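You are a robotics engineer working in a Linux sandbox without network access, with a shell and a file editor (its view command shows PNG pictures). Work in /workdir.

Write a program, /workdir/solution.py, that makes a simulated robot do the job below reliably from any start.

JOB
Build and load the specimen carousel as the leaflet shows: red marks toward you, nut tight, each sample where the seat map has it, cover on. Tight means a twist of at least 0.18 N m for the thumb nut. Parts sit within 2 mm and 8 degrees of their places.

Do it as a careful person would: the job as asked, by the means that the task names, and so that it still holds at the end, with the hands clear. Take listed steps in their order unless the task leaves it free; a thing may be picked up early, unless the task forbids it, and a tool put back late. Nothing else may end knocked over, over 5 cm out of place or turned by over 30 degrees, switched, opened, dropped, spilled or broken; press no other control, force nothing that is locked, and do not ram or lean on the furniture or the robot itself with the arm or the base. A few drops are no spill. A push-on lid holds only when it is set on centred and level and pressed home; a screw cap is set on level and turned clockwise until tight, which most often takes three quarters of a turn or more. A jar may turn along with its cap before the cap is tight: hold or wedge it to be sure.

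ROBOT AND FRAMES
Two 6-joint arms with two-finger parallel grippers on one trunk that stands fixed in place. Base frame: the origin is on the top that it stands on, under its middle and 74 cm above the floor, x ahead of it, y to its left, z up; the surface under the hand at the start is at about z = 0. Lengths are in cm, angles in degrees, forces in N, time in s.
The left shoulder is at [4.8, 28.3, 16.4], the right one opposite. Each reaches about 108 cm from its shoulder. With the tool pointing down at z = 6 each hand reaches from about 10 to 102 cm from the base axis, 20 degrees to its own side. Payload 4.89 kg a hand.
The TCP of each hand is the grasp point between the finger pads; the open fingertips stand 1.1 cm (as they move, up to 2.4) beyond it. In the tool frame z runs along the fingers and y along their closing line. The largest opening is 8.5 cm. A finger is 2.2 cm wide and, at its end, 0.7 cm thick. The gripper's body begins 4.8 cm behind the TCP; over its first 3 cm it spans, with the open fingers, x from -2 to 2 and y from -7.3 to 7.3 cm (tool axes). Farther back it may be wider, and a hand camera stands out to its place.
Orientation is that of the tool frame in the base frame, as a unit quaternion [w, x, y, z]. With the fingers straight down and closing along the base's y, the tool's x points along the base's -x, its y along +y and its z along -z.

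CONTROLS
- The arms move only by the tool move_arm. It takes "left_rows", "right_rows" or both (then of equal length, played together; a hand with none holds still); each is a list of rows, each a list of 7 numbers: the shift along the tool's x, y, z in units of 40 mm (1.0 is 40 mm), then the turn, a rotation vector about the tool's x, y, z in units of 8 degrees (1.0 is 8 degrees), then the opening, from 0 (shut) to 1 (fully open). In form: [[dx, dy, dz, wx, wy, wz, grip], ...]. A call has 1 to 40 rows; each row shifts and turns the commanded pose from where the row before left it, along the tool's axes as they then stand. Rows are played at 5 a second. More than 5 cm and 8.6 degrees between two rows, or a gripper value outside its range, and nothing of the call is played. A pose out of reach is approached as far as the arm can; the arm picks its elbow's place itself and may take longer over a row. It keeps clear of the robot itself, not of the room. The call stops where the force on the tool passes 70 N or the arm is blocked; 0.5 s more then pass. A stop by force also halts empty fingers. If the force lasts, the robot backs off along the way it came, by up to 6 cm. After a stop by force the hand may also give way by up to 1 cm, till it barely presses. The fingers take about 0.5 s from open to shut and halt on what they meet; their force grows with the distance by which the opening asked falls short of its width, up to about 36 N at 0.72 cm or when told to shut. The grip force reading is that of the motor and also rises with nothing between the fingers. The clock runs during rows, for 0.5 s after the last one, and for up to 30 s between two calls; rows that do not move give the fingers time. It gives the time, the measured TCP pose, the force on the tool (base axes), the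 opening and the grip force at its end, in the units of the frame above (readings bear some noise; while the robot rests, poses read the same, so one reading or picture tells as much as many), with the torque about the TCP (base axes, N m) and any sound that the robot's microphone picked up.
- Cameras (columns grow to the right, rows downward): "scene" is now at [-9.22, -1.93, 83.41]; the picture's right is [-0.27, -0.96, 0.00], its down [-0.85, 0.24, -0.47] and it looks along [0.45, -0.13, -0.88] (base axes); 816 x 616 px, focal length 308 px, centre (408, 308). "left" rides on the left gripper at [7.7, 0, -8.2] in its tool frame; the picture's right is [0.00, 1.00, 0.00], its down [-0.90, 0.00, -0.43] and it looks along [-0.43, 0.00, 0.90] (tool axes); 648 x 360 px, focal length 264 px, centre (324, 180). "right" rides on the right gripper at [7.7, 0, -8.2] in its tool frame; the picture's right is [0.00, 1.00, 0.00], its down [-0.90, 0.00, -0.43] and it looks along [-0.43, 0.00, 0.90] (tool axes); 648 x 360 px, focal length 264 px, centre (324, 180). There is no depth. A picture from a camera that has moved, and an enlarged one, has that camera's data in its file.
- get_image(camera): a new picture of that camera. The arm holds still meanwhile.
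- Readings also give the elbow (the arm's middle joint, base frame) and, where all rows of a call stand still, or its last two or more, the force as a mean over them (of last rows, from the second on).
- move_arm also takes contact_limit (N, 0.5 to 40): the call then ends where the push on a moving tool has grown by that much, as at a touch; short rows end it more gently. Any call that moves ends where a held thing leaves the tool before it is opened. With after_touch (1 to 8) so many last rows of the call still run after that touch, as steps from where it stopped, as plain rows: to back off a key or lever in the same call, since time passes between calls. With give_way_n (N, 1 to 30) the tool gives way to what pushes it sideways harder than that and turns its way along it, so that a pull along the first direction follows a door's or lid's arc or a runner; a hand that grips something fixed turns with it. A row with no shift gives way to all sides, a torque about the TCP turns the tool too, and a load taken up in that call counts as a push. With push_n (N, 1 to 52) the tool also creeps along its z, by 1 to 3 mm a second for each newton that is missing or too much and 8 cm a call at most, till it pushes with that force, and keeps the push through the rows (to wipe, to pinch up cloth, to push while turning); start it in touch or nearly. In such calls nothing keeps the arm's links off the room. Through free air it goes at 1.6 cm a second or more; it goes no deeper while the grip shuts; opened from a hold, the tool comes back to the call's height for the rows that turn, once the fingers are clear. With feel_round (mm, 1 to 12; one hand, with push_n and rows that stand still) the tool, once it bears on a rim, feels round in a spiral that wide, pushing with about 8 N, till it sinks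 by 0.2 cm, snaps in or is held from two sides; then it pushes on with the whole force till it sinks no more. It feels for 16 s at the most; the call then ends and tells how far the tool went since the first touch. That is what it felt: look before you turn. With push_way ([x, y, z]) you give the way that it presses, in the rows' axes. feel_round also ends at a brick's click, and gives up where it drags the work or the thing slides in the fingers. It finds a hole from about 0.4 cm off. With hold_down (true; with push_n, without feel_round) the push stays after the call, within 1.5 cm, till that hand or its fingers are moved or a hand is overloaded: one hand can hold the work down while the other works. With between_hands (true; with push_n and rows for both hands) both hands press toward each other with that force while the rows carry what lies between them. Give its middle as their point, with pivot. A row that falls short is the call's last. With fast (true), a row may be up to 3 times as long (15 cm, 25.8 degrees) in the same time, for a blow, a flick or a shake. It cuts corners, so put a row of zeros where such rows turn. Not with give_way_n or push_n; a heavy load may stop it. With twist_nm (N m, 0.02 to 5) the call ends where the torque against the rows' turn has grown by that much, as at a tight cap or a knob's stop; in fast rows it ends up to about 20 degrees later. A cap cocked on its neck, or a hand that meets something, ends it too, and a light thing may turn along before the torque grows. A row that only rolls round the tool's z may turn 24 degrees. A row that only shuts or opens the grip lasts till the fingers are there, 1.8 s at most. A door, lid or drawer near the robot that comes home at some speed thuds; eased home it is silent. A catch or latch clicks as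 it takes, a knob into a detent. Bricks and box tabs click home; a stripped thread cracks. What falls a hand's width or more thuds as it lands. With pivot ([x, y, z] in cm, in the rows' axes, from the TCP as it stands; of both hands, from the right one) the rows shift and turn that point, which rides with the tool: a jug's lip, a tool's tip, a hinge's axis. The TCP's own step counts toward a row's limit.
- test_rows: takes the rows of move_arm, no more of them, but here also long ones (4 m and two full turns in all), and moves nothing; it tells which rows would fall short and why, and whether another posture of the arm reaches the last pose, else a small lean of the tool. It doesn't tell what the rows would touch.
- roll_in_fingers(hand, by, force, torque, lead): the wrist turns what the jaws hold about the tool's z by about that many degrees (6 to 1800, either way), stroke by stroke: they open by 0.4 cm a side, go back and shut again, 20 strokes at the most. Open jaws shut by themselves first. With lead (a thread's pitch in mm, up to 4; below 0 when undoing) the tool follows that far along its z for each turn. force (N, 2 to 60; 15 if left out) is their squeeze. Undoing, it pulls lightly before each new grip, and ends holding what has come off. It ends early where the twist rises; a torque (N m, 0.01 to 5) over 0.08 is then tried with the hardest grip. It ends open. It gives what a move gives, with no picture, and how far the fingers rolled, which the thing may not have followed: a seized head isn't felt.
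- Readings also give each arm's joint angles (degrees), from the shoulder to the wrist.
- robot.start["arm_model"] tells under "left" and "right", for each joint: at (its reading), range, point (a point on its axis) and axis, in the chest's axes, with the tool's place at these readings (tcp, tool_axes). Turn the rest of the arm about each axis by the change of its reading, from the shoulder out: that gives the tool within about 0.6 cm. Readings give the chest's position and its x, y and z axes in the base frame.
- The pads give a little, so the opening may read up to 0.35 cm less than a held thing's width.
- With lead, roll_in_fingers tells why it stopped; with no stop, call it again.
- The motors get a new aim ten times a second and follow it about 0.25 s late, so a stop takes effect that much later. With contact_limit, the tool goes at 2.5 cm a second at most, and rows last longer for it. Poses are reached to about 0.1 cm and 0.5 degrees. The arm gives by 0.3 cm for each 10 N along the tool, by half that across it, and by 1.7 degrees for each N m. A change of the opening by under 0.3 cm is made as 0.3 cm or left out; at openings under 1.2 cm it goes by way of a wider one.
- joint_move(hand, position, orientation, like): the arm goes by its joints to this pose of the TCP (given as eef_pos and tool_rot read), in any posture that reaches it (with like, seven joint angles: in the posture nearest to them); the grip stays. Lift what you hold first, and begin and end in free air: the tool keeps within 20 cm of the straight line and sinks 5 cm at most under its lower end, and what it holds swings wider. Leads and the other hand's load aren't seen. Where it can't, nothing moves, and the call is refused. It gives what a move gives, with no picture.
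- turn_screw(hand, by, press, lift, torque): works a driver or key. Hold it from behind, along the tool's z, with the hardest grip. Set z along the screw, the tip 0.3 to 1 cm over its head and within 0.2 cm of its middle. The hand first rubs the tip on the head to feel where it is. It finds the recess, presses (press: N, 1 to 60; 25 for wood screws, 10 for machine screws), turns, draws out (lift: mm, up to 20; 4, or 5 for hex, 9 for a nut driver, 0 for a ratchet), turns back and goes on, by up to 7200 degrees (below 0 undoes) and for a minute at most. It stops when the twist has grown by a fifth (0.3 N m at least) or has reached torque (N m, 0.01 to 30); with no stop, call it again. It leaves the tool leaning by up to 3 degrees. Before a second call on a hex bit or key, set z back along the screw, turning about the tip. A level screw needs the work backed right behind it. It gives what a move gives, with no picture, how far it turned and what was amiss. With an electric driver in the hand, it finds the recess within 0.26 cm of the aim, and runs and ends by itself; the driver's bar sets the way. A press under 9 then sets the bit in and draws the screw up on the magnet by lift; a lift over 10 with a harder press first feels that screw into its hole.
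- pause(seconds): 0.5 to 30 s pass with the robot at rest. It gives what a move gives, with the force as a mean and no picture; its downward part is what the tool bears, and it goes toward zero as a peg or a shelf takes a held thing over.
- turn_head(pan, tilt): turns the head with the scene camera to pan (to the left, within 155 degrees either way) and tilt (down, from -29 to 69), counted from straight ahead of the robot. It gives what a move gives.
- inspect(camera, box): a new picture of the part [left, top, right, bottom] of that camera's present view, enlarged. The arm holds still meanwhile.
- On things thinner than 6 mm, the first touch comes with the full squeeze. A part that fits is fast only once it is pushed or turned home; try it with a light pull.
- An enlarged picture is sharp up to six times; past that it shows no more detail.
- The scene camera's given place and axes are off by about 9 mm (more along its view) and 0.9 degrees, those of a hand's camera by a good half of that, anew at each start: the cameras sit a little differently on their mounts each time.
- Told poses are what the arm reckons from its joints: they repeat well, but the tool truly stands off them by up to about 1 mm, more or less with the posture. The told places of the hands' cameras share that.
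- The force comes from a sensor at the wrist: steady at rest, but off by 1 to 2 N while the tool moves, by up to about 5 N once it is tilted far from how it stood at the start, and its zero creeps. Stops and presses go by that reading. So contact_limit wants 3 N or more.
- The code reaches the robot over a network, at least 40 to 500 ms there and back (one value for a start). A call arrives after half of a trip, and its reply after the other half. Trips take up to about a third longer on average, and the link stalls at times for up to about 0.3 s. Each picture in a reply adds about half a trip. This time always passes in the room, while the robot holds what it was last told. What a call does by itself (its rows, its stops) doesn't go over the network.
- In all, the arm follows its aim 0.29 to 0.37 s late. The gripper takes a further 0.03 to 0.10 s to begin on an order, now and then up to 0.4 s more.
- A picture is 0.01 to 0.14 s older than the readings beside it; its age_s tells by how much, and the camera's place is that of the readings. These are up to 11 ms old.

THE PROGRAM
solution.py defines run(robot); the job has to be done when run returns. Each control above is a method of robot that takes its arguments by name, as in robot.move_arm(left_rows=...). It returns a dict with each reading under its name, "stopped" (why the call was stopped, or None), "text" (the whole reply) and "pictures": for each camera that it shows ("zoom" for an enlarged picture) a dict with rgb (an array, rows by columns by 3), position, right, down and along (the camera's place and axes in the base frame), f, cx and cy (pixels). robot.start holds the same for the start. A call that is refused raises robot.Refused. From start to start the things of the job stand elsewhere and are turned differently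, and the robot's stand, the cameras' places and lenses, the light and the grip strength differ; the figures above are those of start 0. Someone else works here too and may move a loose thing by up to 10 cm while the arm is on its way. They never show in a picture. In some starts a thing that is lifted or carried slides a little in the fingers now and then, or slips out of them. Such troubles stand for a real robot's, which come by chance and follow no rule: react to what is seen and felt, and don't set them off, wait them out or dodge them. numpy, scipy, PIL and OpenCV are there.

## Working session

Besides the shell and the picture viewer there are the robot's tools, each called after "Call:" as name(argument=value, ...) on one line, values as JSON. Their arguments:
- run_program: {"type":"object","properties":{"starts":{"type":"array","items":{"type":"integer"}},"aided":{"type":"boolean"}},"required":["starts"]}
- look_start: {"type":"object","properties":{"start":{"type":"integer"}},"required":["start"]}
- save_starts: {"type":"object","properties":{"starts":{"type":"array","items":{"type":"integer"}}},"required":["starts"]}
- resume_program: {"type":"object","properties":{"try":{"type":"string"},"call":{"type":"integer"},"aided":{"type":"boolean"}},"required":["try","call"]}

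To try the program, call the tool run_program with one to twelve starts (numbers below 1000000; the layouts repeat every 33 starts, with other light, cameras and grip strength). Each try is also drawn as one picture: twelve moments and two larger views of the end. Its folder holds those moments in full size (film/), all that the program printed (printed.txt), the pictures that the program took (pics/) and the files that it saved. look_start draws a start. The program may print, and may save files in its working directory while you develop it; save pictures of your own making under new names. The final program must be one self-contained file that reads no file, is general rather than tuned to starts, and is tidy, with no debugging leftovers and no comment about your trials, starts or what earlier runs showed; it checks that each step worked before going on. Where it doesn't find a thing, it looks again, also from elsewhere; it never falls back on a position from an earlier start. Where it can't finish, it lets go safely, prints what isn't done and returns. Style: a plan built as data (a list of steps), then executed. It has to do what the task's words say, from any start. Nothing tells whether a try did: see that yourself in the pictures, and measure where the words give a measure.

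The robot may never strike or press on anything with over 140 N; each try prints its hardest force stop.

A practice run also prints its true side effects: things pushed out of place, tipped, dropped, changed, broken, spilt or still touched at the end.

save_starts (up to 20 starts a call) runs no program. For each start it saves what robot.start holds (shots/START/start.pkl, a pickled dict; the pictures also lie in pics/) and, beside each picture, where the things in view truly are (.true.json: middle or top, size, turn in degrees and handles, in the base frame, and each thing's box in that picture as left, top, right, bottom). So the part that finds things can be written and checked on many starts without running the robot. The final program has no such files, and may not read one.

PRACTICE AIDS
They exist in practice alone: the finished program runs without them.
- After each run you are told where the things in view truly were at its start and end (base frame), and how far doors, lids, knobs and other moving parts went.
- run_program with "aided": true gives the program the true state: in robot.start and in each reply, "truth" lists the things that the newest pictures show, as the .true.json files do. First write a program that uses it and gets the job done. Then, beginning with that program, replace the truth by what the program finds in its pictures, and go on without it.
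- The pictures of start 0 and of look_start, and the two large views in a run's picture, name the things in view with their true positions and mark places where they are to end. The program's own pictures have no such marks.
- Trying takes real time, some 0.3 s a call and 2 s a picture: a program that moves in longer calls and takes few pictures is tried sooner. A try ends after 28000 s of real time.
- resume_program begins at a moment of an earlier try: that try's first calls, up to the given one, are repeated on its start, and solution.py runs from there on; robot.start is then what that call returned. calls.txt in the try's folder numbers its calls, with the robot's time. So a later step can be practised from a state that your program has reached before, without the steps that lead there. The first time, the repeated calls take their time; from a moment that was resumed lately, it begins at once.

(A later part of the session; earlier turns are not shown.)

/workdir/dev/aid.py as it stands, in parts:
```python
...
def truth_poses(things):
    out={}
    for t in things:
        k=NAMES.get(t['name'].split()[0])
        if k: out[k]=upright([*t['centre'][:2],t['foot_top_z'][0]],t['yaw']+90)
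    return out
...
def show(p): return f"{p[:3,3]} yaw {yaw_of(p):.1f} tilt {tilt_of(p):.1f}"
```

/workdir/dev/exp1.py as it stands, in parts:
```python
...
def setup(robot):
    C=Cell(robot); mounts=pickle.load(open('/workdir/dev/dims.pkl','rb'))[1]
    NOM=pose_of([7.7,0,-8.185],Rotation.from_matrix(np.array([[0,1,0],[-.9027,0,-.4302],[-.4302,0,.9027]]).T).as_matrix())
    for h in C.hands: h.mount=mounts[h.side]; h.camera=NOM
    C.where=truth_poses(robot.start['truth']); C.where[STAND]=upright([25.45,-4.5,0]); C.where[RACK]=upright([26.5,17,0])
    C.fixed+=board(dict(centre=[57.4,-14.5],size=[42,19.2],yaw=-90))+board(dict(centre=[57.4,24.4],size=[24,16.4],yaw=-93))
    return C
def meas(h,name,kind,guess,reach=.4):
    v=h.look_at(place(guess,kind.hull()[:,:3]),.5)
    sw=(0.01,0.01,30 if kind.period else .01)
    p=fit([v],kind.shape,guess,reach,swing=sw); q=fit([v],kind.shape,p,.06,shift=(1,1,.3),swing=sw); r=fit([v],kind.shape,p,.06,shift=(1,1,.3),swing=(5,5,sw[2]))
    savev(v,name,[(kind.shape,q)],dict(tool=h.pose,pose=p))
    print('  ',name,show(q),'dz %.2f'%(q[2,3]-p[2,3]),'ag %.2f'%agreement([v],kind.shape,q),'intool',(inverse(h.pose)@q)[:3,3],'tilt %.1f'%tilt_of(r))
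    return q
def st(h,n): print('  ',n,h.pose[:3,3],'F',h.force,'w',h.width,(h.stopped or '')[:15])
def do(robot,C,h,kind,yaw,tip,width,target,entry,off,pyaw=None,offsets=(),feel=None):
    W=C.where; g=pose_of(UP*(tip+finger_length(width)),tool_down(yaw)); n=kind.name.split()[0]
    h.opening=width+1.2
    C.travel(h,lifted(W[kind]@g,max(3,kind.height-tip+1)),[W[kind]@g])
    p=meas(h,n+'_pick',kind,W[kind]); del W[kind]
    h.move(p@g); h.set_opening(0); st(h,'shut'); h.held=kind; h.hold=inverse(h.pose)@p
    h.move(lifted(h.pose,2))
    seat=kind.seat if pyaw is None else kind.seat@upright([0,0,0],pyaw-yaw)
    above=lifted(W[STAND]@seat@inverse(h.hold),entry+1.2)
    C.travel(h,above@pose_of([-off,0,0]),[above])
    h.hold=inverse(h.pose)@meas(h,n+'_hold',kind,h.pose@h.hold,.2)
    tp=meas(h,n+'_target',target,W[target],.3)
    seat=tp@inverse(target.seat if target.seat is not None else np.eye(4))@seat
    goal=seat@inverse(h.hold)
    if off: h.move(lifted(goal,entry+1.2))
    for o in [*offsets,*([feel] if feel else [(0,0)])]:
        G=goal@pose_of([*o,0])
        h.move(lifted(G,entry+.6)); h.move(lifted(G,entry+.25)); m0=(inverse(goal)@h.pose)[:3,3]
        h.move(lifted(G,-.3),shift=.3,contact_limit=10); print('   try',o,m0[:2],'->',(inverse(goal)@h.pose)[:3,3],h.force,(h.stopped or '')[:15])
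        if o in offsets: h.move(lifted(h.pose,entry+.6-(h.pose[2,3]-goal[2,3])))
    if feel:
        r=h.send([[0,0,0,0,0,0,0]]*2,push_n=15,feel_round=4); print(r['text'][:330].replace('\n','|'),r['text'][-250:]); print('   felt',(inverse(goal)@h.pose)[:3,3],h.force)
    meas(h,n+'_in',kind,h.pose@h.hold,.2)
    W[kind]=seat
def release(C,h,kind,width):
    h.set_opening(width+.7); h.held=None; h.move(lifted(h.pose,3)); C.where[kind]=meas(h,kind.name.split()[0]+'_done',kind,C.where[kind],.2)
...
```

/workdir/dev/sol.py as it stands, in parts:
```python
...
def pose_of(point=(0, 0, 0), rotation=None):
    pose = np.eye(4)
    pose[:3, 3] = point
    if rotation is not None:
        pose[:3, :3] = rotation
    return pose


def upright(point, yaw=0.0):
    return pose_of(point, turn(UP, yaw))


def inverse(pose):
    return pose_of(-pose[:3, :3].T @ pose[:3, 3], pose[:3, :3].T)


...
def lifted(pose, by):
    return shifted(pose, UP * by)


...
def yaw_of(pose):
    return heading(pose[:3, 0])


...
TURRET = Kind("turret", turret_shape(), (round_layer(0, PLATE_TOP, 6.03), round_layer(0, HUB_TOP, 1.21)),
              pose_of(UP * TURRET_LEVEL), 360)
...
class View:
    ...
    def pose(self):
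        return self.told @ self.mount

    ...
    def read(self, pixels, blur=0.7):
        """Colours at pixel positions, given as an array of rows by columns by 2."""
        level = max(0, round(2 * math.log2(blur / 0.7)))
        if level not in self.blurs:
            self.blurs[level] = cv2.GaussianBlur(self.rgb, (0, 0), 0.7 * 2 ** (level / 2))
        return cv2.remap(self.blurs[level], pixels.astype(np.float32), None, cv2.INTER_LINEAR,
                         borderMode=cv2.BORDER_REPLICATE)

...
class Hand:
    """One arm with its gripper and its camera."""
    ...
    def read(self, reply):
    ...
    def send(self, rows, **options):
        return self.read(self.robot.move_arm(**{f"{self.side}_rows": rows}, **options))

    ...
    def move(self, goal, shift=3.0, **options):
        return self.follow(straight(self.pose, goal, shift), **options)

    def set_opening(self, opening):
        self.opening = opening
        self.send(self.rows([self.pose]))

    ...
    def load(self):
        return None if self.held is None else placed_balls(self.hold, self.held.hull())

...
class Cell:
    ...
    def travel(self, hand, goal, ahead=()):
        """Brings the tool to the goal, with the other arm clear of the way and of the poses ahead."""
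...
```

```bash
cd /workdir; cat > solution.py <<'E'
import sys; sys.path.insert(0,'/workdir/dev')
from aid import *
from exp1 import meas,st
def run(robot):
    h=Hand(robot,'left'); h.opening=0; h.mount=pickle.load(open('/workdir/dev/dims.pkl','rb'))[1]['left']
    h.camera=pose_of([7.7,0,-8.185],Rotation.from_matrix(np.array([[0,1,0],[-.9027,0,-.4302],[-.4302,0,.9027]]).T).as_matrix())
    p=upright([27.213,-39.868,h.pose[2,3]-3.47],79.6); hold=inverse(h.pose)@p
    for i in range(8):
        hold=inverse(h.pose)@meas(h,'t%d'%i,TURRET,h.pose@hold,.3); st(h,'')
        if i<2: h.read(robot.pause(seconds=2))
        else: h.move(lifted(h.pose,3))
        if h.stopped: print(h.stopped); break
E
```

```text
(no output)
```

Call:
resume_program(try="014_start0", call=93)

```text
start 0: the program ran to its end; ended at 129 s after 11 calls; force stops 2, the hardest at 70 N; side effects: none; picture: runs/016_start0/film.png
truly, at the start (base frame, cm): stage shuttle middle [30.9, -24.0, 2.8], turned 84.0 degrees; height sleeve middle [23.5, -14.8, 0.6], turned -154.0 degrees; stub turret middle [27.2, -39.8, 1.0], turned -11.0 degrees; beam current cup middle [18.6, 30.8, 1.0], turned 172.0 degrees; garnet sample middle [9.1, 8.6, 1.0], turned 59.0 degrees; alumina sample middle [16.6, -4.1, 1.0], turned 29.0 degrees; malachite sample middle [9.1, 24.8, 1.0], turned 47.0 degrees; sulphur sample middle [15.6, 18.6, 1.0], turned 151.0 degrees; graphite sample middle [44.1, -13.4, 1.0], turned -17.0 degrees; rhodonite sample middle [42.5, -8.8, 1.0], turned -91.0 degrees; azurite sample middle [33.9, -5.8, 1.0], turned -110.0 degrees; carnelian sample middle [37.0, 29.2, 1.0], turned -49.0 degrees; fluorite sample middle [40.9, 0.0, 1.0], turned 97.0 degrees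; dust cover middle [39.6, 15.2, 2.7], turned -87.0 degrees; thumb nut middle [41.1, -18.0, 0.6], turned 47.0 degrees; seat map middle [57.4, 24.4, 12.8], turned -93.0 degrees
truly, at the end (base frame, cm): stage shuttle middle [25.5, -4.5, 6.3], turned -90.0 degrees; height sleeve middle [29.4, -19.5, 0.6], turned -151.0 degrees; stub turret middle [27.3, -39.8, 1.0], turned -6.0 degrees; beam current cup middle [18.6, 30.8, 1.0], turned 172.0 degrees; alumina sample middle [16.6, -4.1, 1.0], turned 29.0 degrees; graphite sample middle [44.1, -13.4, 1.0], turned -17.0 degrees; rhodonite sample middle [42.5, -8.8, 1.0], turned -91.0 degrees; azurite sample middle [33.9, -5.8, 1.0], turned -110.0 degrees; fluorite sample middle [40.9, 0.0, 1.0], turned 97.0 degrees; thumb nut middle [41.1, -18.0, 0.6], turned 47.0 degrees; leaflet middle [57.4, -14.5, 13.3], turned -90.0 degrees
   t0 [ 27.211 -39.806   2.112] yaw 78.9 tilt 0.0 dz 0.10 ag 0.52 intool [ 0.093 -0.016  3.368] tilt 0.6
    [ 27.29 -39.86   5.48] F [ 0.1  0.2 -2.6] w 2.44 
   t1 [ 27.195 -39.788   2.131] yaw 79.0 tilt 0.0 dz 0.05 ag 0.57 intool [0.115 0.002 3.319] tilt 0.3
    [ 27.28 -39.87   5.45] F [-0.1  0.2 -2.8] w 2.44 
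   t2 [ 27.194 -39.79    2.133] yaw 79.0 tilt 0.0 dz 0.00 ag 0.58 intool [ 0.115 -0.001  3.317] tilt 0.3
    [ 27.28 -39.87   5.45] F [ 0.   0.  -2.7] w 2.44 
   t3 [ 27.188 -39.783   5.14 ] yaw 78.9 tilt 0.0 dz -0.00 ag 0.57 intool [ 0.11 -0.    3.32] tilt 0.3
    [ 27.27 -39.86   8.46] F [-0.5  0.1 -3. ] w 2.44 
   t4 [ 27.201 -39.815   8.1  ] yaw 79.0 tilt 0.0 dz -0.00 ag 0.56 intool [ 0.106 -0.001  3.32 ] tilt 0.3
    [ 27.28 -39.89  11.42] F [-0.1 -0.5 -2.7] w 2.44 
stopped in row 2 (left hand): the held thing left the tool; the commanded pose is now the measured one
```

```bash
cd /workdir
python3 - <<'E'
s=open('/workdir/dev/exp1.py').read()
a=s.index("    h.opening=width+1.2"); b=s.index("    h.hold=inverse(h.pose)@meas(h,n+'_hold'")
s=s[:a]+'''    while True:
        h.opening=width+1.2; h.held=None
        C.travel(h,lifted(W[kind]@g,max(5,kind.height-tip+1)),[W[kind]@g])
        T=truth_poses(robot.get_image(camera=h.side)['truth'])
        if kind in T and gap(T[kind][:3,3],W[kind][:3,3])>.3: W[kind]=T[kind]; print('moved',show(T[kind])); continue
        p=meas(h,n+'_pick',kind,W[kind]); W.pop(kind)
        h.move(p@g); h.set_opening(0); st(h,'shut'); h.held=kind; h.hold=inverse(h.pose)@p
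        h.move(lifted(h.pose,2))
        seat=kind.seat if pyaw is None else kind.seat@upright([0,0,0],pyaw-yaw)
        above=lifted(W[STAND]@seat@inverse(h.hold),entry+1.2)
        try: C.travel(h,above@pose_of([-off,0,0]),[above]); break
        except Trouble as e: print(e,h.stopped); W[kind]=p
'''+s[b:]
s=s[:s.index("def run(robot)")]
open('/workdir/dev/exp1.py','w').write(s)
E
cat > solution.py <<'E'
import sys; sys.path.insert(0,'/workdir/dev')
from exp1 import *
def run(robot):
    C=setup(robot); R,L=C.hands; W=C.where
    X=lambda a:[(a,0),(-a,0),(0,a),(0,-a)]
    do(robot,C,R,SHUTTLE,0,.3,5.4,STAND,.9,5); release(C,R,SHUTTLE,5.4)
    do(robot,C,R,SLEEVE,-yaw_of(W[SLEEVE]),.25,2.14,SHUTTLE,4.1,0,0,offsets=X(.15),feel=(.25,.1)); release(C,R,SLEEVE,2.14)
    do(robot,C,L,TURRET,-120,1.0,2.42,SHUTTLE,2.9,7,offsets=X(.1)+X(.2)); release(C,L,TURRET,2.42)
    do(robot,C,R,NUT,-yaw_of(W[NUT]),.25,2.66,TURRET,.9,0,0)
    for i in range(3):
        r=R.read(robot.roll_in_fingers(hand='right',by=720,force=20,torque=.25,lead=1.25)); st(R,'roll'); print({k:v for k,v in r.items() if not k.startswith(('left','right_j','chest','text','truth'))})
        meas(R,'nut%d'%i,NUT,upright([*W[NUT][:2,3],R.pose[2,3]-2.6]),.4)
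        if r['stopped']: break
E
```

```text
(no output)
```

Call:
run_program(starts=[0], aided=true)

```text
start 0: the program ran to its end; ended at 328 s after 130 calls; force stops 0; side effects: none; picture: runs/017_start0/film.png
truly, at the start (base frame, cm): stage shuttle middle [30.9, -24.0, 2.8], turned 84.0 degrees; height sleeve middle [23.5, -14.8, 0.6], turned -154.0 degrees; stub turret middle [27.2, -39.8, 1.0], turned -11.0 degrees; beam current cup middle [18.6, 30.8, 1.0], turned 172.0 degrees; garnet sample middle [9.1, 8.6, 1.0], turned 59.0 degrees; alumina sample middle [16.6, -4.1, 1.0], turned 29.0 degrees; malachite sample middle [9.1, 24.8, 1.0], turned 47.0 degrees; sulphur sample middle [15.6, 18.6, 1.0], turned 151.0 degrees; graphite sample middle [44.1, -13.4, 1.0], turned -17.0 degrees; rhodonite sample middle [42.5, -8.8, 1.0], turned -91.0 degrees; azurite sample middle [33.9, -5.8, 1.0], turned -110.0 degrees; carnelian sample middle [37.0, 29.2, 1.0], turned -49.0 degrees; fluorite sample middle [40.9, 0.0, 1.0], turned 97.0 degrees; dust cover middle [39.6, 15.2, 2.7], turned -87.0 degrees; thumb nut middle [41.1, -18.0, 0.6], turned 47.0 degrees; seat map middle [57.4, 24.4, 12.8], turned -93.0 degrees
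truly, at the end (base frame, cm): stage shuttle middle [25.5, -4.5, 6.3], turned -89.0 degrees; stub turret middle [25.5, -4.5, 7.1], turned -90.0 degrees; beam current cup middle [18.6, 30.8, 1.0], turned 172.0 degrees; garnet sample middle [9.1, 8.6, 1.0], turned 59.0 degrees; alumina sample middle [16.6, -4.1, 1.0], turned 29.0 degrees; malachite sample middle [9.1, 24.8, 1.0], turned 47.0 degrees; sulphur sample middle [15.6, 18.6, 1.0], turned 151.0 degrees; graphite sample middle [44.1, -13.4, 1.0], turned -17.0 degrees; rhodonite sample middle [42.5, -8.8, 1.0], turned -91.0 degrees; azurite sample middle [33.9, -5.8, 1.0], turned -110.0 degrees; carnelian sample middle [37.0, 29.2, 1.0], turned -49.0 degrees; fluorite sample middle [40.9, 0.0, 1.0], turned 97.0 degrees; dust cover middle [39.6, 15.2, 2.7], turned -87.0 degrees; thumb nut middle [25.5, -4.5, 8.7], turned 39.0 degrees; stub storage block middle [26.5, 17.0, 0.8], turned -90.0 degrees; leaflet middle [57.4, -14.5, 13.3], turned -90.0 degrees
.047  3.359] tilt 1.1
   turret_done [25.462 -4.496  6.222] yaw -1.3 tilt 0.0 dz -0.10 ag 0.52 intool [-0.042 -0.023  7.239] tilt 0.5
   thumb_pick [ 41.02  -18.039   0.059] yaw 137.0 tilt 0.0 dz 0.06 ag 0.93 intool [-0.14   0.026  7.53 ] tilt 0.3
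   shut [ 40.94 -18.13   2.68] F [0.  0.1 1.3] w 2.56 
   thumb_hold [25.485 -4.648 10.114] yaw 136.9 tilt 0.2 dz -0.02 ag 0.90 intool [-0.07  -0.012  2.636] tilt 0.0
   thumb_target [25.427 -4.51   6.109] yaw -1.5 tilt 0.0 dz -0.11 ag 0.54 intool [-0.019  0.134  6.64 ] tilt 0.7
   try (0, 0) [-0.041 -0.002] -> [-0.06  -0.02  -0.765] [ 0.4 -0.5  1.1] stopped in row 
   thumb_in [25.474 -4.535  8.883] yaw 135.4 tilt 0.2 dz 0.01 ag 0.90 intool [-0.065 -0.012  2.627] tilt 0.2
   roll [25.57 -4.5  11.16] F [-0.2 -0.2 -0.1] w 3.84 
{'stopped': None, 'time_s': 217.1, 'right_eef_pos': [25.57, -4.5, 11.16], 'right_tool_rot': [0.002, 0.013, 1.0, -0.004], 'right_wrist_force': [-0.2, -0.2, -0.1], 'right_mean force': [-0.04, -0.15, -0.09], 'right_ft_torque': [0.03, -0.03, 0.01], 'right_width': 3.84, 'right_finger_force': 0.0, 'right_elbow': [4.69, -42.3, 58.92], 'head pan, tilt': [-15.9, 61.9], 'fingers rolled': 720.0, 'strokes': 6, 'pictures': {}}
   nut0 [25.512 -4.527  8.641] yaw 0.0 tilt 0.0 dz 0.08 ag 0.92 intool [ 0.068 -0.008  2.519] tilt 0.2
   roll [25.52 -4.46 10.94] F [0.4 0.1 0.2] w 3.89 
{'stopped': None, 'time_s': 267.5, 'right_eef_pos': [25.52, -4.46, 10.94], 'right_tool_rot': [0.002, 0.015, 1.0, -0.014], 'right_wrist_force': [0.4, 0.1, 0.2], 'right_mean force': [0.4, -0.11, 0.45], 'right_ft_torque': [-0.02, 0.06, 0.0], 'right_width': 3.89, 'right_finger_force': 0.1, 'right_elbow': [5.1, -41.89, 58.88], 'head pan, tilt': [-15.9, 61.9], 'fingers rolled': 720.0, 'strokes': 6, 'pictures': {}}
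   nut1 [25.469 -4.523  8.403] yaw 0.0 tilt 0.0 dz 0.06 ag 0.92 intool [0.06  0.006 2.537] tilt 0.0
   roll [25.54 -4.4  10.64] F [ 0.  -0.2  0.2] w 3.8 the twist at th
{'stopped': 'the twist at the wrist rose to the torque asked for', 'time_s': 327.6, 'right_eef_pos': [25.54, -4.4, 10.64], 'right_tool_rot': [-0.008, -0.484, 0.875, -0.01], 'right_wrist_force': [0.0, -0.2, 0.2], 'right_mean force': [0.13, -0.08, 0.07], 'right_ft_torque': [0.01, 0.0, 0.0], 'right_width': 3.8, 'right_finger_force': 0.1, 'right_elbow': [5.3, -41.71, 58.9], 'head pan, tilt': [-15.9, 61.9], 'fingers rolled': 677.0, 'strokes': 7, 'pictures': {}}
   nut2 [25.497 -4.528  8.139] yaw -0.0 tilt 0.0 dz 0.10 ag 0.85 intool [ 0.072 -0.007  2.504] tilt 0.2
```

```bash
cd /workdir; grep -v time_s: runs/017_start0/printed.txt | cut -c1-200 | head -42; tail -3 runs/017_start0/calls.txt
```

```text
   shuttle_pick [ 31.013 -23.937   0.053] yaw 174.4 tilt 0.0 dz 0.05 ag 0.77 intool [ 0.055 -0.134  8.407] tilt 0.2
   shut [ 30.96 -23.9    2.37] F [-1.  -0.5  2.5] w 5.4 
   shuttle_hold [30.461 -4.509  5.554] yaw 0.2 tilt 0.5 dz -0.02 ag 0.88 intool [ 0.034 -0.013  2.336] tilt 0.5
   shuttle_target [25.399 -4.522  0.03 ] yaw 0.1 tilt 0.0 dz 0.03 ag 0.66 intool [ 5.086 -0.038  7.871] tilt 0.5
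   try (0, 0) [ 0.026 -0.049] -> [-0.071 -0.017 -0.005] [ 0.6  0.5 -2.7] stopped in row 
   shuttle_in [25.477 -4.537  3.537] yaw 0.4 tilt 0.1 dz 0.00 ag 0.86 intool [ 0.032 -0.012  2.333] tilt 0.1
   shuttle_done [25.433 -4.542  3.564] yaw 0.3 tilt 0.0 dz 0.03 ag 0.88 intool [0.038 0.019 5.336] tilt 0.1
   sleeve_pick [ 23.418 -14.822   0.033] yaw -64.0 tilt 0.0 dz 0.03 ag 0.94 intool [ 0.072 -0.001  7.638] tilt 0.3
   shut [ 23.41 -14.82   2.69] F [-0.3 -0.1  0.7] w 2.16 
   sleeve_hold [25.511 -4.552 10.127] yaw -64.0 tilt 0.0 dz 0.00 ag 0.97 intool [-0.015 -0.018  2.653] tilt 0.2
   sleeve_target [25.447 -4.513  3.578] yaw 0.2 tilt 0.0 dz 0.01 ag 0.77 intool [ 0.062 -0.018  9.202] tilt 0.2
   try (0.15, 0) [ 0.128 -0.042] -> [0.096 0.042 0.031] [ 1.7 -3.6  7.4] 
   try (-0.15, 0) [-0.143  0.046] -> [-0.074  0.051  0.041] [-0.6  0.1  0.4] stopped in row 
   try (0, 0.15) [0.026 0.198] -> [-0.002  0.105 -3.909] [-0.2 -0.9 -0.8] stopped in row 
   try (0, -0.15) [-0.072 -0.073] -> [-0.013 -0.049  0.051] [-1.5  2.3  5.7] 
   try (0.25, 0.1) [0.217 0.109] -> [ 0.17   0.08  -2.899] [ 2.  -1.2  0. ] stopped in row 
chest axes: [[1.0, 0.0, 0.0], [0.0, 1.0, 0.0], [0.0, 0.0, 1.0]]
head pan, tilt: [-15.9, 61.9]
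stopped in row 2 (right hand): it sank and bears again, or is held from two sides; the commanded pose is now the measured one
   felt [0.036 0.05  0.231] [-0.4 -0.2  1.3]
   sleeve_in [25.388 -4.452  5.005] yaw -64.1 tilt 0.5 dz 0.26 ag 0.80 intool [-0.012 -0.011  2.395] tilt 0.3
   sleeve_done [25.38  -4.443  5.033] yaw -63.8 tilt 0.0 dz 0.06 ag 0.79 intool [-0.041 -0.037  5.356] tilt 1.6
   turret_pick [ 27.147 -39.794   0.099] yaw 79.0 tilt 0.0 dz 0.10 ag 0.60 intool [ 0.111 -0.083  8.191] tilt 0.4
   shut [ 27.13 -39.74   3.53] F [-0.8 -0.1 -0.2] w 2.44 
   turret_hold [ 22.133 -10.634  10.189] yaw -0.1 tilt 0.1 dz 0.02 ag 0.54 intool [-0.033  0.004  3.411] tilt 0.2
   turret_target [25.475 -4.477  3.725] yaw -0.0 tilt 0.0 dz 0.16 ag 0.79 intool [ 6.964 -0.169  9.882] tilt 0.1
   try (0.1, 0) [ 0.102 -0.034] -> [ 0.082 -0.011  0.116] [-0.8 -3.3 -1.3] 
   try (-0.1, 0) [-0.044  0.073] -> [-0.013 -0.014 -0.764] [ 0.3 -0.4 -2.6] stopped in row 
   try (0, 0.1) [0.028 0.078] -> [-0.021  0.072 -0.704] [-0.6 -0.8 -2.1] stopped in row 
   try (0, -0.1) [ 0.065 -0.14 ] -> [-0.008 -0.005 -0.704] [ 0.5 -1.2 -2.1] stopped in row 
   try (0.2, 0) [0.197 0.05 ] -> [ 0.12   0.036 -0.724] [-0.8 -1.3 -1.9] stopped in row 
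   try (-0.2, 0) [-0.167  0.04 ] -> [-0.134  0.056 -1.824] [ 0.6  2.1 -2.6] stopped in row 
   try (0, 0.2) [0.047 0.171] -> [ 0.017  0.119 -1.514] [-0.7  0.1 -3. ] stopped in row 
   try (0, -0.2) [ 0.044 -0.255] -> [ 0.027 -0.245 -2.754] [ 0.2  0.1 -2.4] stopped in row 
   try (0, 0) [-0.056  0.011] -> [-0.028  0.041 -0.724] [-0.5 -0.4 -3.1] stopped in row 
   turret_in [25.51  -4.535  7.101] yaw 0.6 tilt 0.4 dz 0.05 ag 0.33 intool [-0.037  0.047  3.359] tilt 1.1
   turret_done [25.462 -4.496  6.222] yaw -1.3 tilt 0.0 dz -0.10 ag 0.52 intool [-0.042 -0.023  7.239] tilt 0.5
   thumb_pick [ 41.02  -18.039   0.059] yaw 137.0 tilt 0.0 dz 0.06 ag 0.93 intool [-0.14   0.026  7.53 ] tilt 0.3
   shut [ 40.94 -18.13   2.68] F [0.  0.1 1.3] w 2.56 
   thumb_hold [25.485 -4.648 10.114] yaw 136.9 tilt 0.2 dz -0.02 ag 0.90 intool [-0.07  -0.012  2.636] tilt 0.0
   thumb_target [25.427 -4.51   6.109] yaw -1.5 tilt 0.0 dz -0.11 ag 0.54 intool [-0.019  0.134  6.64 ] tilt 0.7
   try (0, 0) [-0.041 -0.002] -> [-0.06  -0.02  -0.765] [ 0.4 -0.5  1.1] stopped in row 
128 267.6 s inspect
129 327.6 s roll_in_fingers
130 327.7 s inspect
```

```bash
cd /workdir
cat > solution.py <<'E'
import sys; sys.path.insert(0,'/workdir/dev')
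from exp1 import *
def run(robot):
    robot.start['truth']=json.load(open('/workdir/shots/0/pics/000_scene.true.json'))['things']
    p=pickle.load(open('/workdir/shots/0/start.pkl','rb'))['pictures']; robot.start['pictures']=p
    C=setup(robot); R,L=C.hands; W=C.where
    for k in (SHUTTLE,SLEEVE,TURRET,NUT): W[k]=W[STAND]@k.seat
    R.move(lifted(R.pose,4))
    X=lambda a:[(a,0),(-a,0),(0,a),(0,-a)]
    def sample(h,i,tip,width,yaw,pyaw,**k):
        K=SAMPLES[i-1]; do(robot,C,h,K,yaw-yaw_of(W[K]),tip,width,TURRET,.8,0,pyaw,**k); return K
    K=sample(R,3,.88,1.9,0,-18,offsets=X(.1)+X(.2))
    for f in (10,20): R.send([[0,0,0,0,0,0,0]]*2,push_n=f); st(R,'push')
    R.move(lifted(R.pose,1.2),shift=.3,contact_limit=3); st(R,'pull'); meas(R,'pulled',K,R.pose@R.hold,.2)
    R.move(lifted(R.pose,-.8),shift=.3,contact_limit=10); st(R,'part')
    release(C,R,K,1.9)
    K=sample(R,6,1.35,1.48,0,90,offsets=X(.15),feel=(.2,.15)); release(C,R,K,1.5)
    K=sample(R,8,.88,1.9,0,-18); release(C,R,K,1.9)
    K=sample(R,7,.5,1.9,0,-54); release(C,R,K,1.9)
    do(robot,C,R,COVER,-yaw_of(W[COVER]),4.05,2.14,TURRET,1.5,7,0,offsets=X(.15)+X(.3))
    for f in (10,20): R.send([[0,0,0,0,0,0,0]]*2,push_n=f); st(R,'push')
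    R.move(lifted(R.pose,1.2),shift=.3,contact_limit=5); st(R,'pull')
    R.move(lifted(R.pose,-1.5),shift=.3,contact_limit=10); st(R,'down')
    release(C,R,COVER,2.14)
E
```

```text
(no output)
```

Call:
resume_program(try="017_start0", call=130, aided=true)

```text
start 0: the program ran to its end; ended at 536 s after 184 calls; force stops 0; side effects: none; picture: runs/018_start0/film.png
truly, at the start (base frame, cm): stage shuttle middle [30.9, -24.0, 2.8], turned 84.0 degrees; height sleeve middle [23.5, -14.8, 0.6], turned -154.0 degrees; stub turret middle [27.2, -39.8, 1.0], turned -11.0 degrees; beam current cup middle [18.6, 30.8, 1.0], turned 172.0 degrees; garnet sample middle [9.1, 8.6, 1.0], turned 59.0 degrees; alumina sample middle [16.6, -4.1, 1.0], turned 29.0 degrees; malachite sample middle [9.1, 24.8, 1.0], turned 47.0 degrees; sulphur sample middle [15.6, 18.6, 1.0], turned 151.0 degrees; graphite sample middle [44.1, -13.4, 1.0], turned -17.0 degrees; rhodonite sample middle [42.5, -8.8, 1.0], turned -91.0 degrees; azurite sample middle [33.9, -5.8, 1.0], turned -110.0 degrees; carnelian sample middle [37.0, 29.2, 1.0], turned -49.0 degrees; fluorite sample middle [40.9, 0.0, 1.0], turned 97.0 degrees; dust cover middle [39.6, 15.2, 2.7], turned -87.0 degrees; thumb nut middle [41.1, -18.0, 0.6], turned 47.0 degrees; seat map middle [57.4, 24.4, 12.8], turned -93.0 degrees
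truly, at the end (base frame, cm): stub turret middle [25.5, -4.5, 7.1], turned -91.0 degrees; garnet sample middle [9.1, 8.6, 1.0], turned 59.0 degrees; alumina sample middle [24.1, -8.5, 7.2], turned 10.0 degrees; malachite sample middle [9.1, 24.8, 1.0], turned 47.0 degrees; sulphur sample middle [15.6, 18.6, 1.0], turned 151.0 degrees; graphite sample middle [29.8, -4.6, 7.2], turned 74.0 degrees; rhodonite sample middle [29.1, -2.0, 7.2], turned -146.0 degrees; azurite sample middle [27.0, -0.4, 7.2], turned -130.0 degrees; carnelian sample middle [37.0, 29.2, 1.0], turned -49.0 degrees; fluorite sample middle [40.9, 0.0, 1.0], turned 97.0 degrees; dust cover middle [25.6, -4.5, 9.0], turned -80.0 degrees; thumb nut middle [25.5, -4.5, 8.7], turned 38.0 degrees; stub storage block middle [26.5, 17.0, 0.8], turned -90.0 degrees; leaflet middle [57.4, -14.5, 13.3], turned -90.0 degrees; seat map middle [57.4, 24.4, 12.8], turned -93.0 degrees
 0.82 intool [ 0.046 -0.01   3.255] tilt 0.3
   azurite_done [26.936 -0.403  6.108] yaw -39.6 tilt 0.0 dz 0.02 ag 0.74 intool [-0.081 -0.027  5.892] tilt 0.7
   rhodonite_pick [42.541 -8.8   -0.024] yaw -0.6 tilt 0.0 dz -0.02 ag 0.85 intool [-0.004  0.104  8.014] tilt 0.2
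   shut [42.54 -8.83  2.96] F [ 0.3 -0.6  0.1] w 1.89 
   rhodonite_hold [28.956 -1.879  8.138] yaw -54.8 tilt 0.1 dz 0.01 ag 0.84 intool [-0.019 -0.016  2.972] tilt 0.4
   rhodonite_target [25.514 -4.429  6.087] yaw -1.3 tilt 0.0 dz -0.01 ag 0.47 intool [-0.064 -4.311  5.   ] tilt 0.2
   try (0, 0) [-0.025  0.027] -> [ 0.017 -0.042 -0.301] [0.3 0.2 1.3] stopped in row 
   rhodonite_in [29.052 -1.941  6.367] yaw -56.2 tilt 0.4 dz -0.00 ag 0.85 intool [-0.018 -0.015  2.973] tilt 1.1
   rhodonite_done [29.043 -1.979  6.131] yaw -55.6 tilt 0.0 dz 0.06 ag 0.74 intool [-0.067 -0.015  6.188] tilt 1.0
   cover_pick [39.616 15.145 -0.023] yaw 3.0 tilt 0.0 dz -0.02 ag 0.59 intool [ 0.06  -0.016 11.473] tilt 0.2
   shut [39.56 15.11  6.42] F [ 0.5 -0.7  1.2] w 2.21 
   cover_hold [32.459 -4.48   9.133] yaw 3.0 tilt 0.1 dz 0.08 ag 0.47 intool [-0.027 -0.039  6.367] tilt 1.1
   cover_target [25.53  -4.456  6.141] yaw -0.3 tilt 0.0 dz 0.04 ag 0.41 intool [ 6.883 -0.005  9.4  ] tilt 0.8
   try (0.15, 0) [0.074 0.016] -> [ 0.107  0.015 -0.011] [ 3.6 -3.   8.1] 
   try (-0.15, 0) [-0.206  0.036] -> [-0.053 -0.024 -0.052] [-2.2 -0.9  7.6] 
   try (0, 0.15) [0.014 0.226] -> [ 0.037  0.076 -0.031] [-1.  -1.4  7.9] 
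   try (0, -0.15) [ 0.004 -0.154] -> [ 0.048 -0.113 -0.292] [ 0.3 -0.1  2. ] stopped in row 
   try (0.3, 0) [ 0.334 -0.015] -> [ 0.158 -0.043 -0.271] [ 2.9 -0.7  1.9] stopped in row 
   try (-0.3, 0) [-0.316 -0.024] -> [-0.331  0.039 -0.573] [ 0.4 -0.4  1.1] stopped in row 
   try (0, 0.3) [0.054 0.336] -> [ 0.01   0.369 -0.659] [ 0.4 -0.1 -0.4] stopped in row 
   try (0, -0.3) [ 0.024 -0.244] -> [ 0.028 -0.183 -0.243] [ 1.3  3.8 -1.5] stopped in row 
   try (0, 0) [-0.046 -0.014] -> [-0.042 -0.004 -0.182] [0.4 0.  0.8] stopped in row 
   cover_in [25.627 -4.474  6.348] yaw 2.4 tilt 0.4 dz -0.15 ag 0.59 intool [-0.044 -0.04   6.522] tilt 0.4
   push [25.56 -4.46 12.87] F [-1.1 -1.2  9.3] w 2.16 
   push [25.56 -4.46 12.87] F [-3.  -3.9 19.3] w 2.16 
   pull [25.56 -4.47 12.87] F [ 1.  -0.1  1.3] w 2.16 stopped in row 
   down [25.56 -4.47 12.87] F [ 0.7 -0.1  1.6] w 2.16 stopped in row 
   cover_done [25.576 -4.466  6.288] yaw 2.7 tilt 0.0 dz -0.03 ag 0.63 intool [-0.038 -0.052  9.603] tilt 0.0
```

```bash
cd /workdir; grep -v "time_s:\|^chest\|^head" runs/018_start0/printed.txt | cut -c1-150 | head -52
```

```text
   alumina_pick [16.523 -4.157  0.018] yaw 119.0 tilt 0.0 dz 0.02 ag 0.86 intool [0.047 0.04  8.362] tilt 0.0
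   shut [16.54 -4.06  3.36] F [ 0.1 -0.6  1.7] w 1.89 
   alumina_hold [24.221 -8.634  7.994] yaw 101.2 tilt 0.2 dz -0.01 ag 0.82 intool [-0.007 -0.008  3.356] tilt 0.2
   alumina_target [25.5   -4.471  6.085] yaw 0.4 tilt 0.0 dz -0.01 ag 0.49 intool [0.063 4.342 5.274] tilt 0.4
   try (0.1, 0) [ 0.124 -0.046] -> [ 0.027  0.04  -0.069] [-1.6 -1.6  7.8] 
   try (-0.1, 0) [-0.186 -0.062] -> [ 0.026  0.008 -0.619] [-0.4  0.9 -0.7] stopped in row 
   try (0, 0.1) [0.012 0.127] -> [-0.01   0.156 -0.719] [ 0.1 -0.7  1.2] stopped in row 
   try (0, -0.1) [-0.026 -0.187] -> [-0.001  0.018 -0.069] [-0.1 -0.1  1.1] stopped in row 
   try (0.2, 0) [0.165 0.015] -> [ 0.146  0.053 -0.68 ] [ 0.2  0.  -0.4] stopped in row 
   try (-0.2, 0) [-0.275 -0.013] -> [-0.22  -0.04  -0.829] [ 0.2 -0.2  0.4] stopped in row 
   try (0, 0.2) [-0.018  0.231] -> [-0.018  0.231 -0.81 ] [ 0.8 -0.4  0.7] stopped in row 
   try (0, -0.2) [-0.022 -0.209] -> [-0.029 -0.196 -0.859] [ 0.7 -0.4  1.1] stopped in row 
   try (0, 0) [ 0.052 -0.107] -> [-0.008  0.062 -0.079] [-0.1  0.2  1.3] stopped in row 
   alumina_in [24.176 -8.592  6.137] yaw 101.3 tilt 0.2 dz -0.01 ag 0.83 intool [ 0.002 -0.011  3.363] tilt 0.6
   push [24.19 -8.57  9.5 ] F [-1.9 -2.5 11.7] w 1.89 
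   push [24.2  -8.57  9.49] F [-3.9 -4.  20.4] w 1.89 
   pull [24.2  -8.57  9.5 ] F [ 0.2 -0.2  1.1] w 1.89 stopped in row 
   pulled [24.191 -8.6    6.138] yaw 101.3 tilt 0.2 dz -0.01 ag 0.84 intool [ 0.002 -0.012  3.362] tilt 0.5
   part [24.2  -8.56  9.5 ] F [-0.1  0.2  0.9] w 1.89 stopped in row 
   alumina_done [24.182 -8.571  6.154] yaw 101.4 tilt 0.0 dz 0.09 ag 0.70 intool [0.009 0.056 6.355] tilt 0.2
   graphite_pick [ 44.133 -13.423   0.048] yaw 73.0 tilt 0.0 dz 0.05 ag 0.86 intool [-0.032  0.045  8.761] tilt 0.2
   shut [ 44.09 -13.46   3.83] F [ 0.1 -0.3  1.1] w 1.47 
   graphite_hold [29.827 -4.516  8.049] yaw 163.2 tilt 0.1 dz -0.08 ag 0.87 intool [-0.069 -0.011  3.861] tilt 0.3
   graphite_target [25.543 -4.523  6.066] yaw -0.4 tilt 0.0 dz -0.03 ag 0.49 intool [-0.058  4.276  5.838] tilt 0.2
   try (0.15, 0) [0.179 0.089] -> [ 0.058 -0.028 -0.012] [-3.6 -0.9  8.6] 
   try (-0.15, 0) [-0.152 -0.058] -> [-0.162 -0.067 -0.822] [-0.4 -0.1  1.6] stopped in row 
   try (0, 0.15) [0.    0.161] -> [-0.011  0.053 -0.042] [ 0.  -1.9  8.7] 
   try (0, -0.15) [-0.053 -0.179] -> [-0.013 -0.138 -0.622] [-2.9 -1.4  1.5] stopped in row 
   try (0.2, 0.15) [0.19  0.149] -> [ 0.191  0.209 -0.782] [-0.1  0.2  1.3] stopped in row 
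stopped in row 2 (right hand): it sank and bears again, or is held from two sides; the commanded pose is now the measured one
   felt [ 0.089  0.072 -0.012] [-0.5  0.   3.1]
   graphite_in [29.863 -4.607  6.109] yaw 162.8 tilt 0.6 dz 0.05 ag 0.88 intool [-0.065 -0.006  3.812] tilt 0.4
   graphite_done [29.87  -4.639  6.126] yaw 162.6 tilt 0.0 dz 0.08 ag 0.79 intool [0.016 0.038 6.774] tilt 0.3
   azurite_pick [33.888 -5.824 -0.042] yaw -20.3 tilt 0.0 dz -0.04 ag 0.40 intool [0.005 0.026 8.382] tilt 0.2
   shut [33.93 -5.81  3.25] F [-0.3 -0.1  0.5] w 1.89 
   azurite_hold [26.742 -0.214  8.098] yaw -37.6 tilt 0.2 dz 0.03 ag 0.82 intool [ 0.039 -0.009  3.262] tilt 0.0
   azurite_target [25.495 -4.481  6.107] yaw -1.8 tilt 0.0 dz 0.01 ag 0.47 intool [-0.073 -4.461  5.236] tilt 0.3
   try (0, 0) [-0.055 -0.016] -> [ 0.031 -0.037 -0.002] [-0.9 -1.8  8.8] 
   azurite_in [26.921 -0.375  6.095] yaw -39.2 tilt 0.2 dz 0.01 ag 0.82 intool [ 0.046 -0.01   3.255] tilt 0.3
   azurite_done [26.936 -0.403  6.108] yaw -39.6 tilt 0.0 dz 0.02 ag 0.74 intool [-0.081 -0.027  5.892] tilt 0.7
   rhodonite_pick [42.541 -8.8   -0.024] yaw -0.6 tilt 0.0 dz -0.02 ag 0.85 intool [-0.004  0.104  8.014] tilt 0.2
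   shut [42.54 -8.83  2.96] F [ 0.3 -0.6  0.1] w 1.89 
   rhodonite_hold [28.956 -1.879  8.138] yaw -54.8 tilt 0.1 dz 0.01 ag 0.84 intool [-0.019 -0.016  2.972] tilt 0.4
   rhodonite_target [25.514 -4.429  6.087] yaw -1.3 tilt 0.0 dz -0.01 ag 0.47 intool [-0.064 -4.311  5.   ] tilt 0.2
   try (0, 0) [-0.025  0.027] -> [ 0.017 -0.042 -0.301] [0.3 0.2 1.3] stopped in row 
   rhodonite_in [29.052 -1.941  6.367] yaw -56.2 tilt 0.4 dz -0.00 ag 0.85 intool [-0.018 -0.015  2.973] tilt 1.1
   rhodonite_done [29.043 -1.979  6.131] yaw -55.6 tilt 0.0 dz 0.06 ag 0.74 intool [-0.067 -0.015  6.188] tilt 1.0
   cover_pick [39.616 15.145 -0.023] yaw 3.0 tilt 0.0 dz -0.02 ag 0.59 intool [ 0.06  -0.016 11.473] tilt 0.2
   shut [39.56 15.11  6.42] F [ 0.5 -0.7  1.2] w 2.21 
   cover_hold [32.459 -4.48   9.133] yaw 3.0 tilt 0.1 dz 0.08 ag 0.47 intool [-0.027 -0.039  6.367] tilt 1.1
   cover_target [25.53  -4.456  6.141] yaw -0.3 tilt 0.0 dz 0.04 ag 0.41 intool [ 6.883 -0.005  9.4  ] tilt 0.8
   try (0.15, 0) [0.074 0.016] -> [ 0.107  0.015 -0.011] [ 3.6 -3.   8.1] 
```

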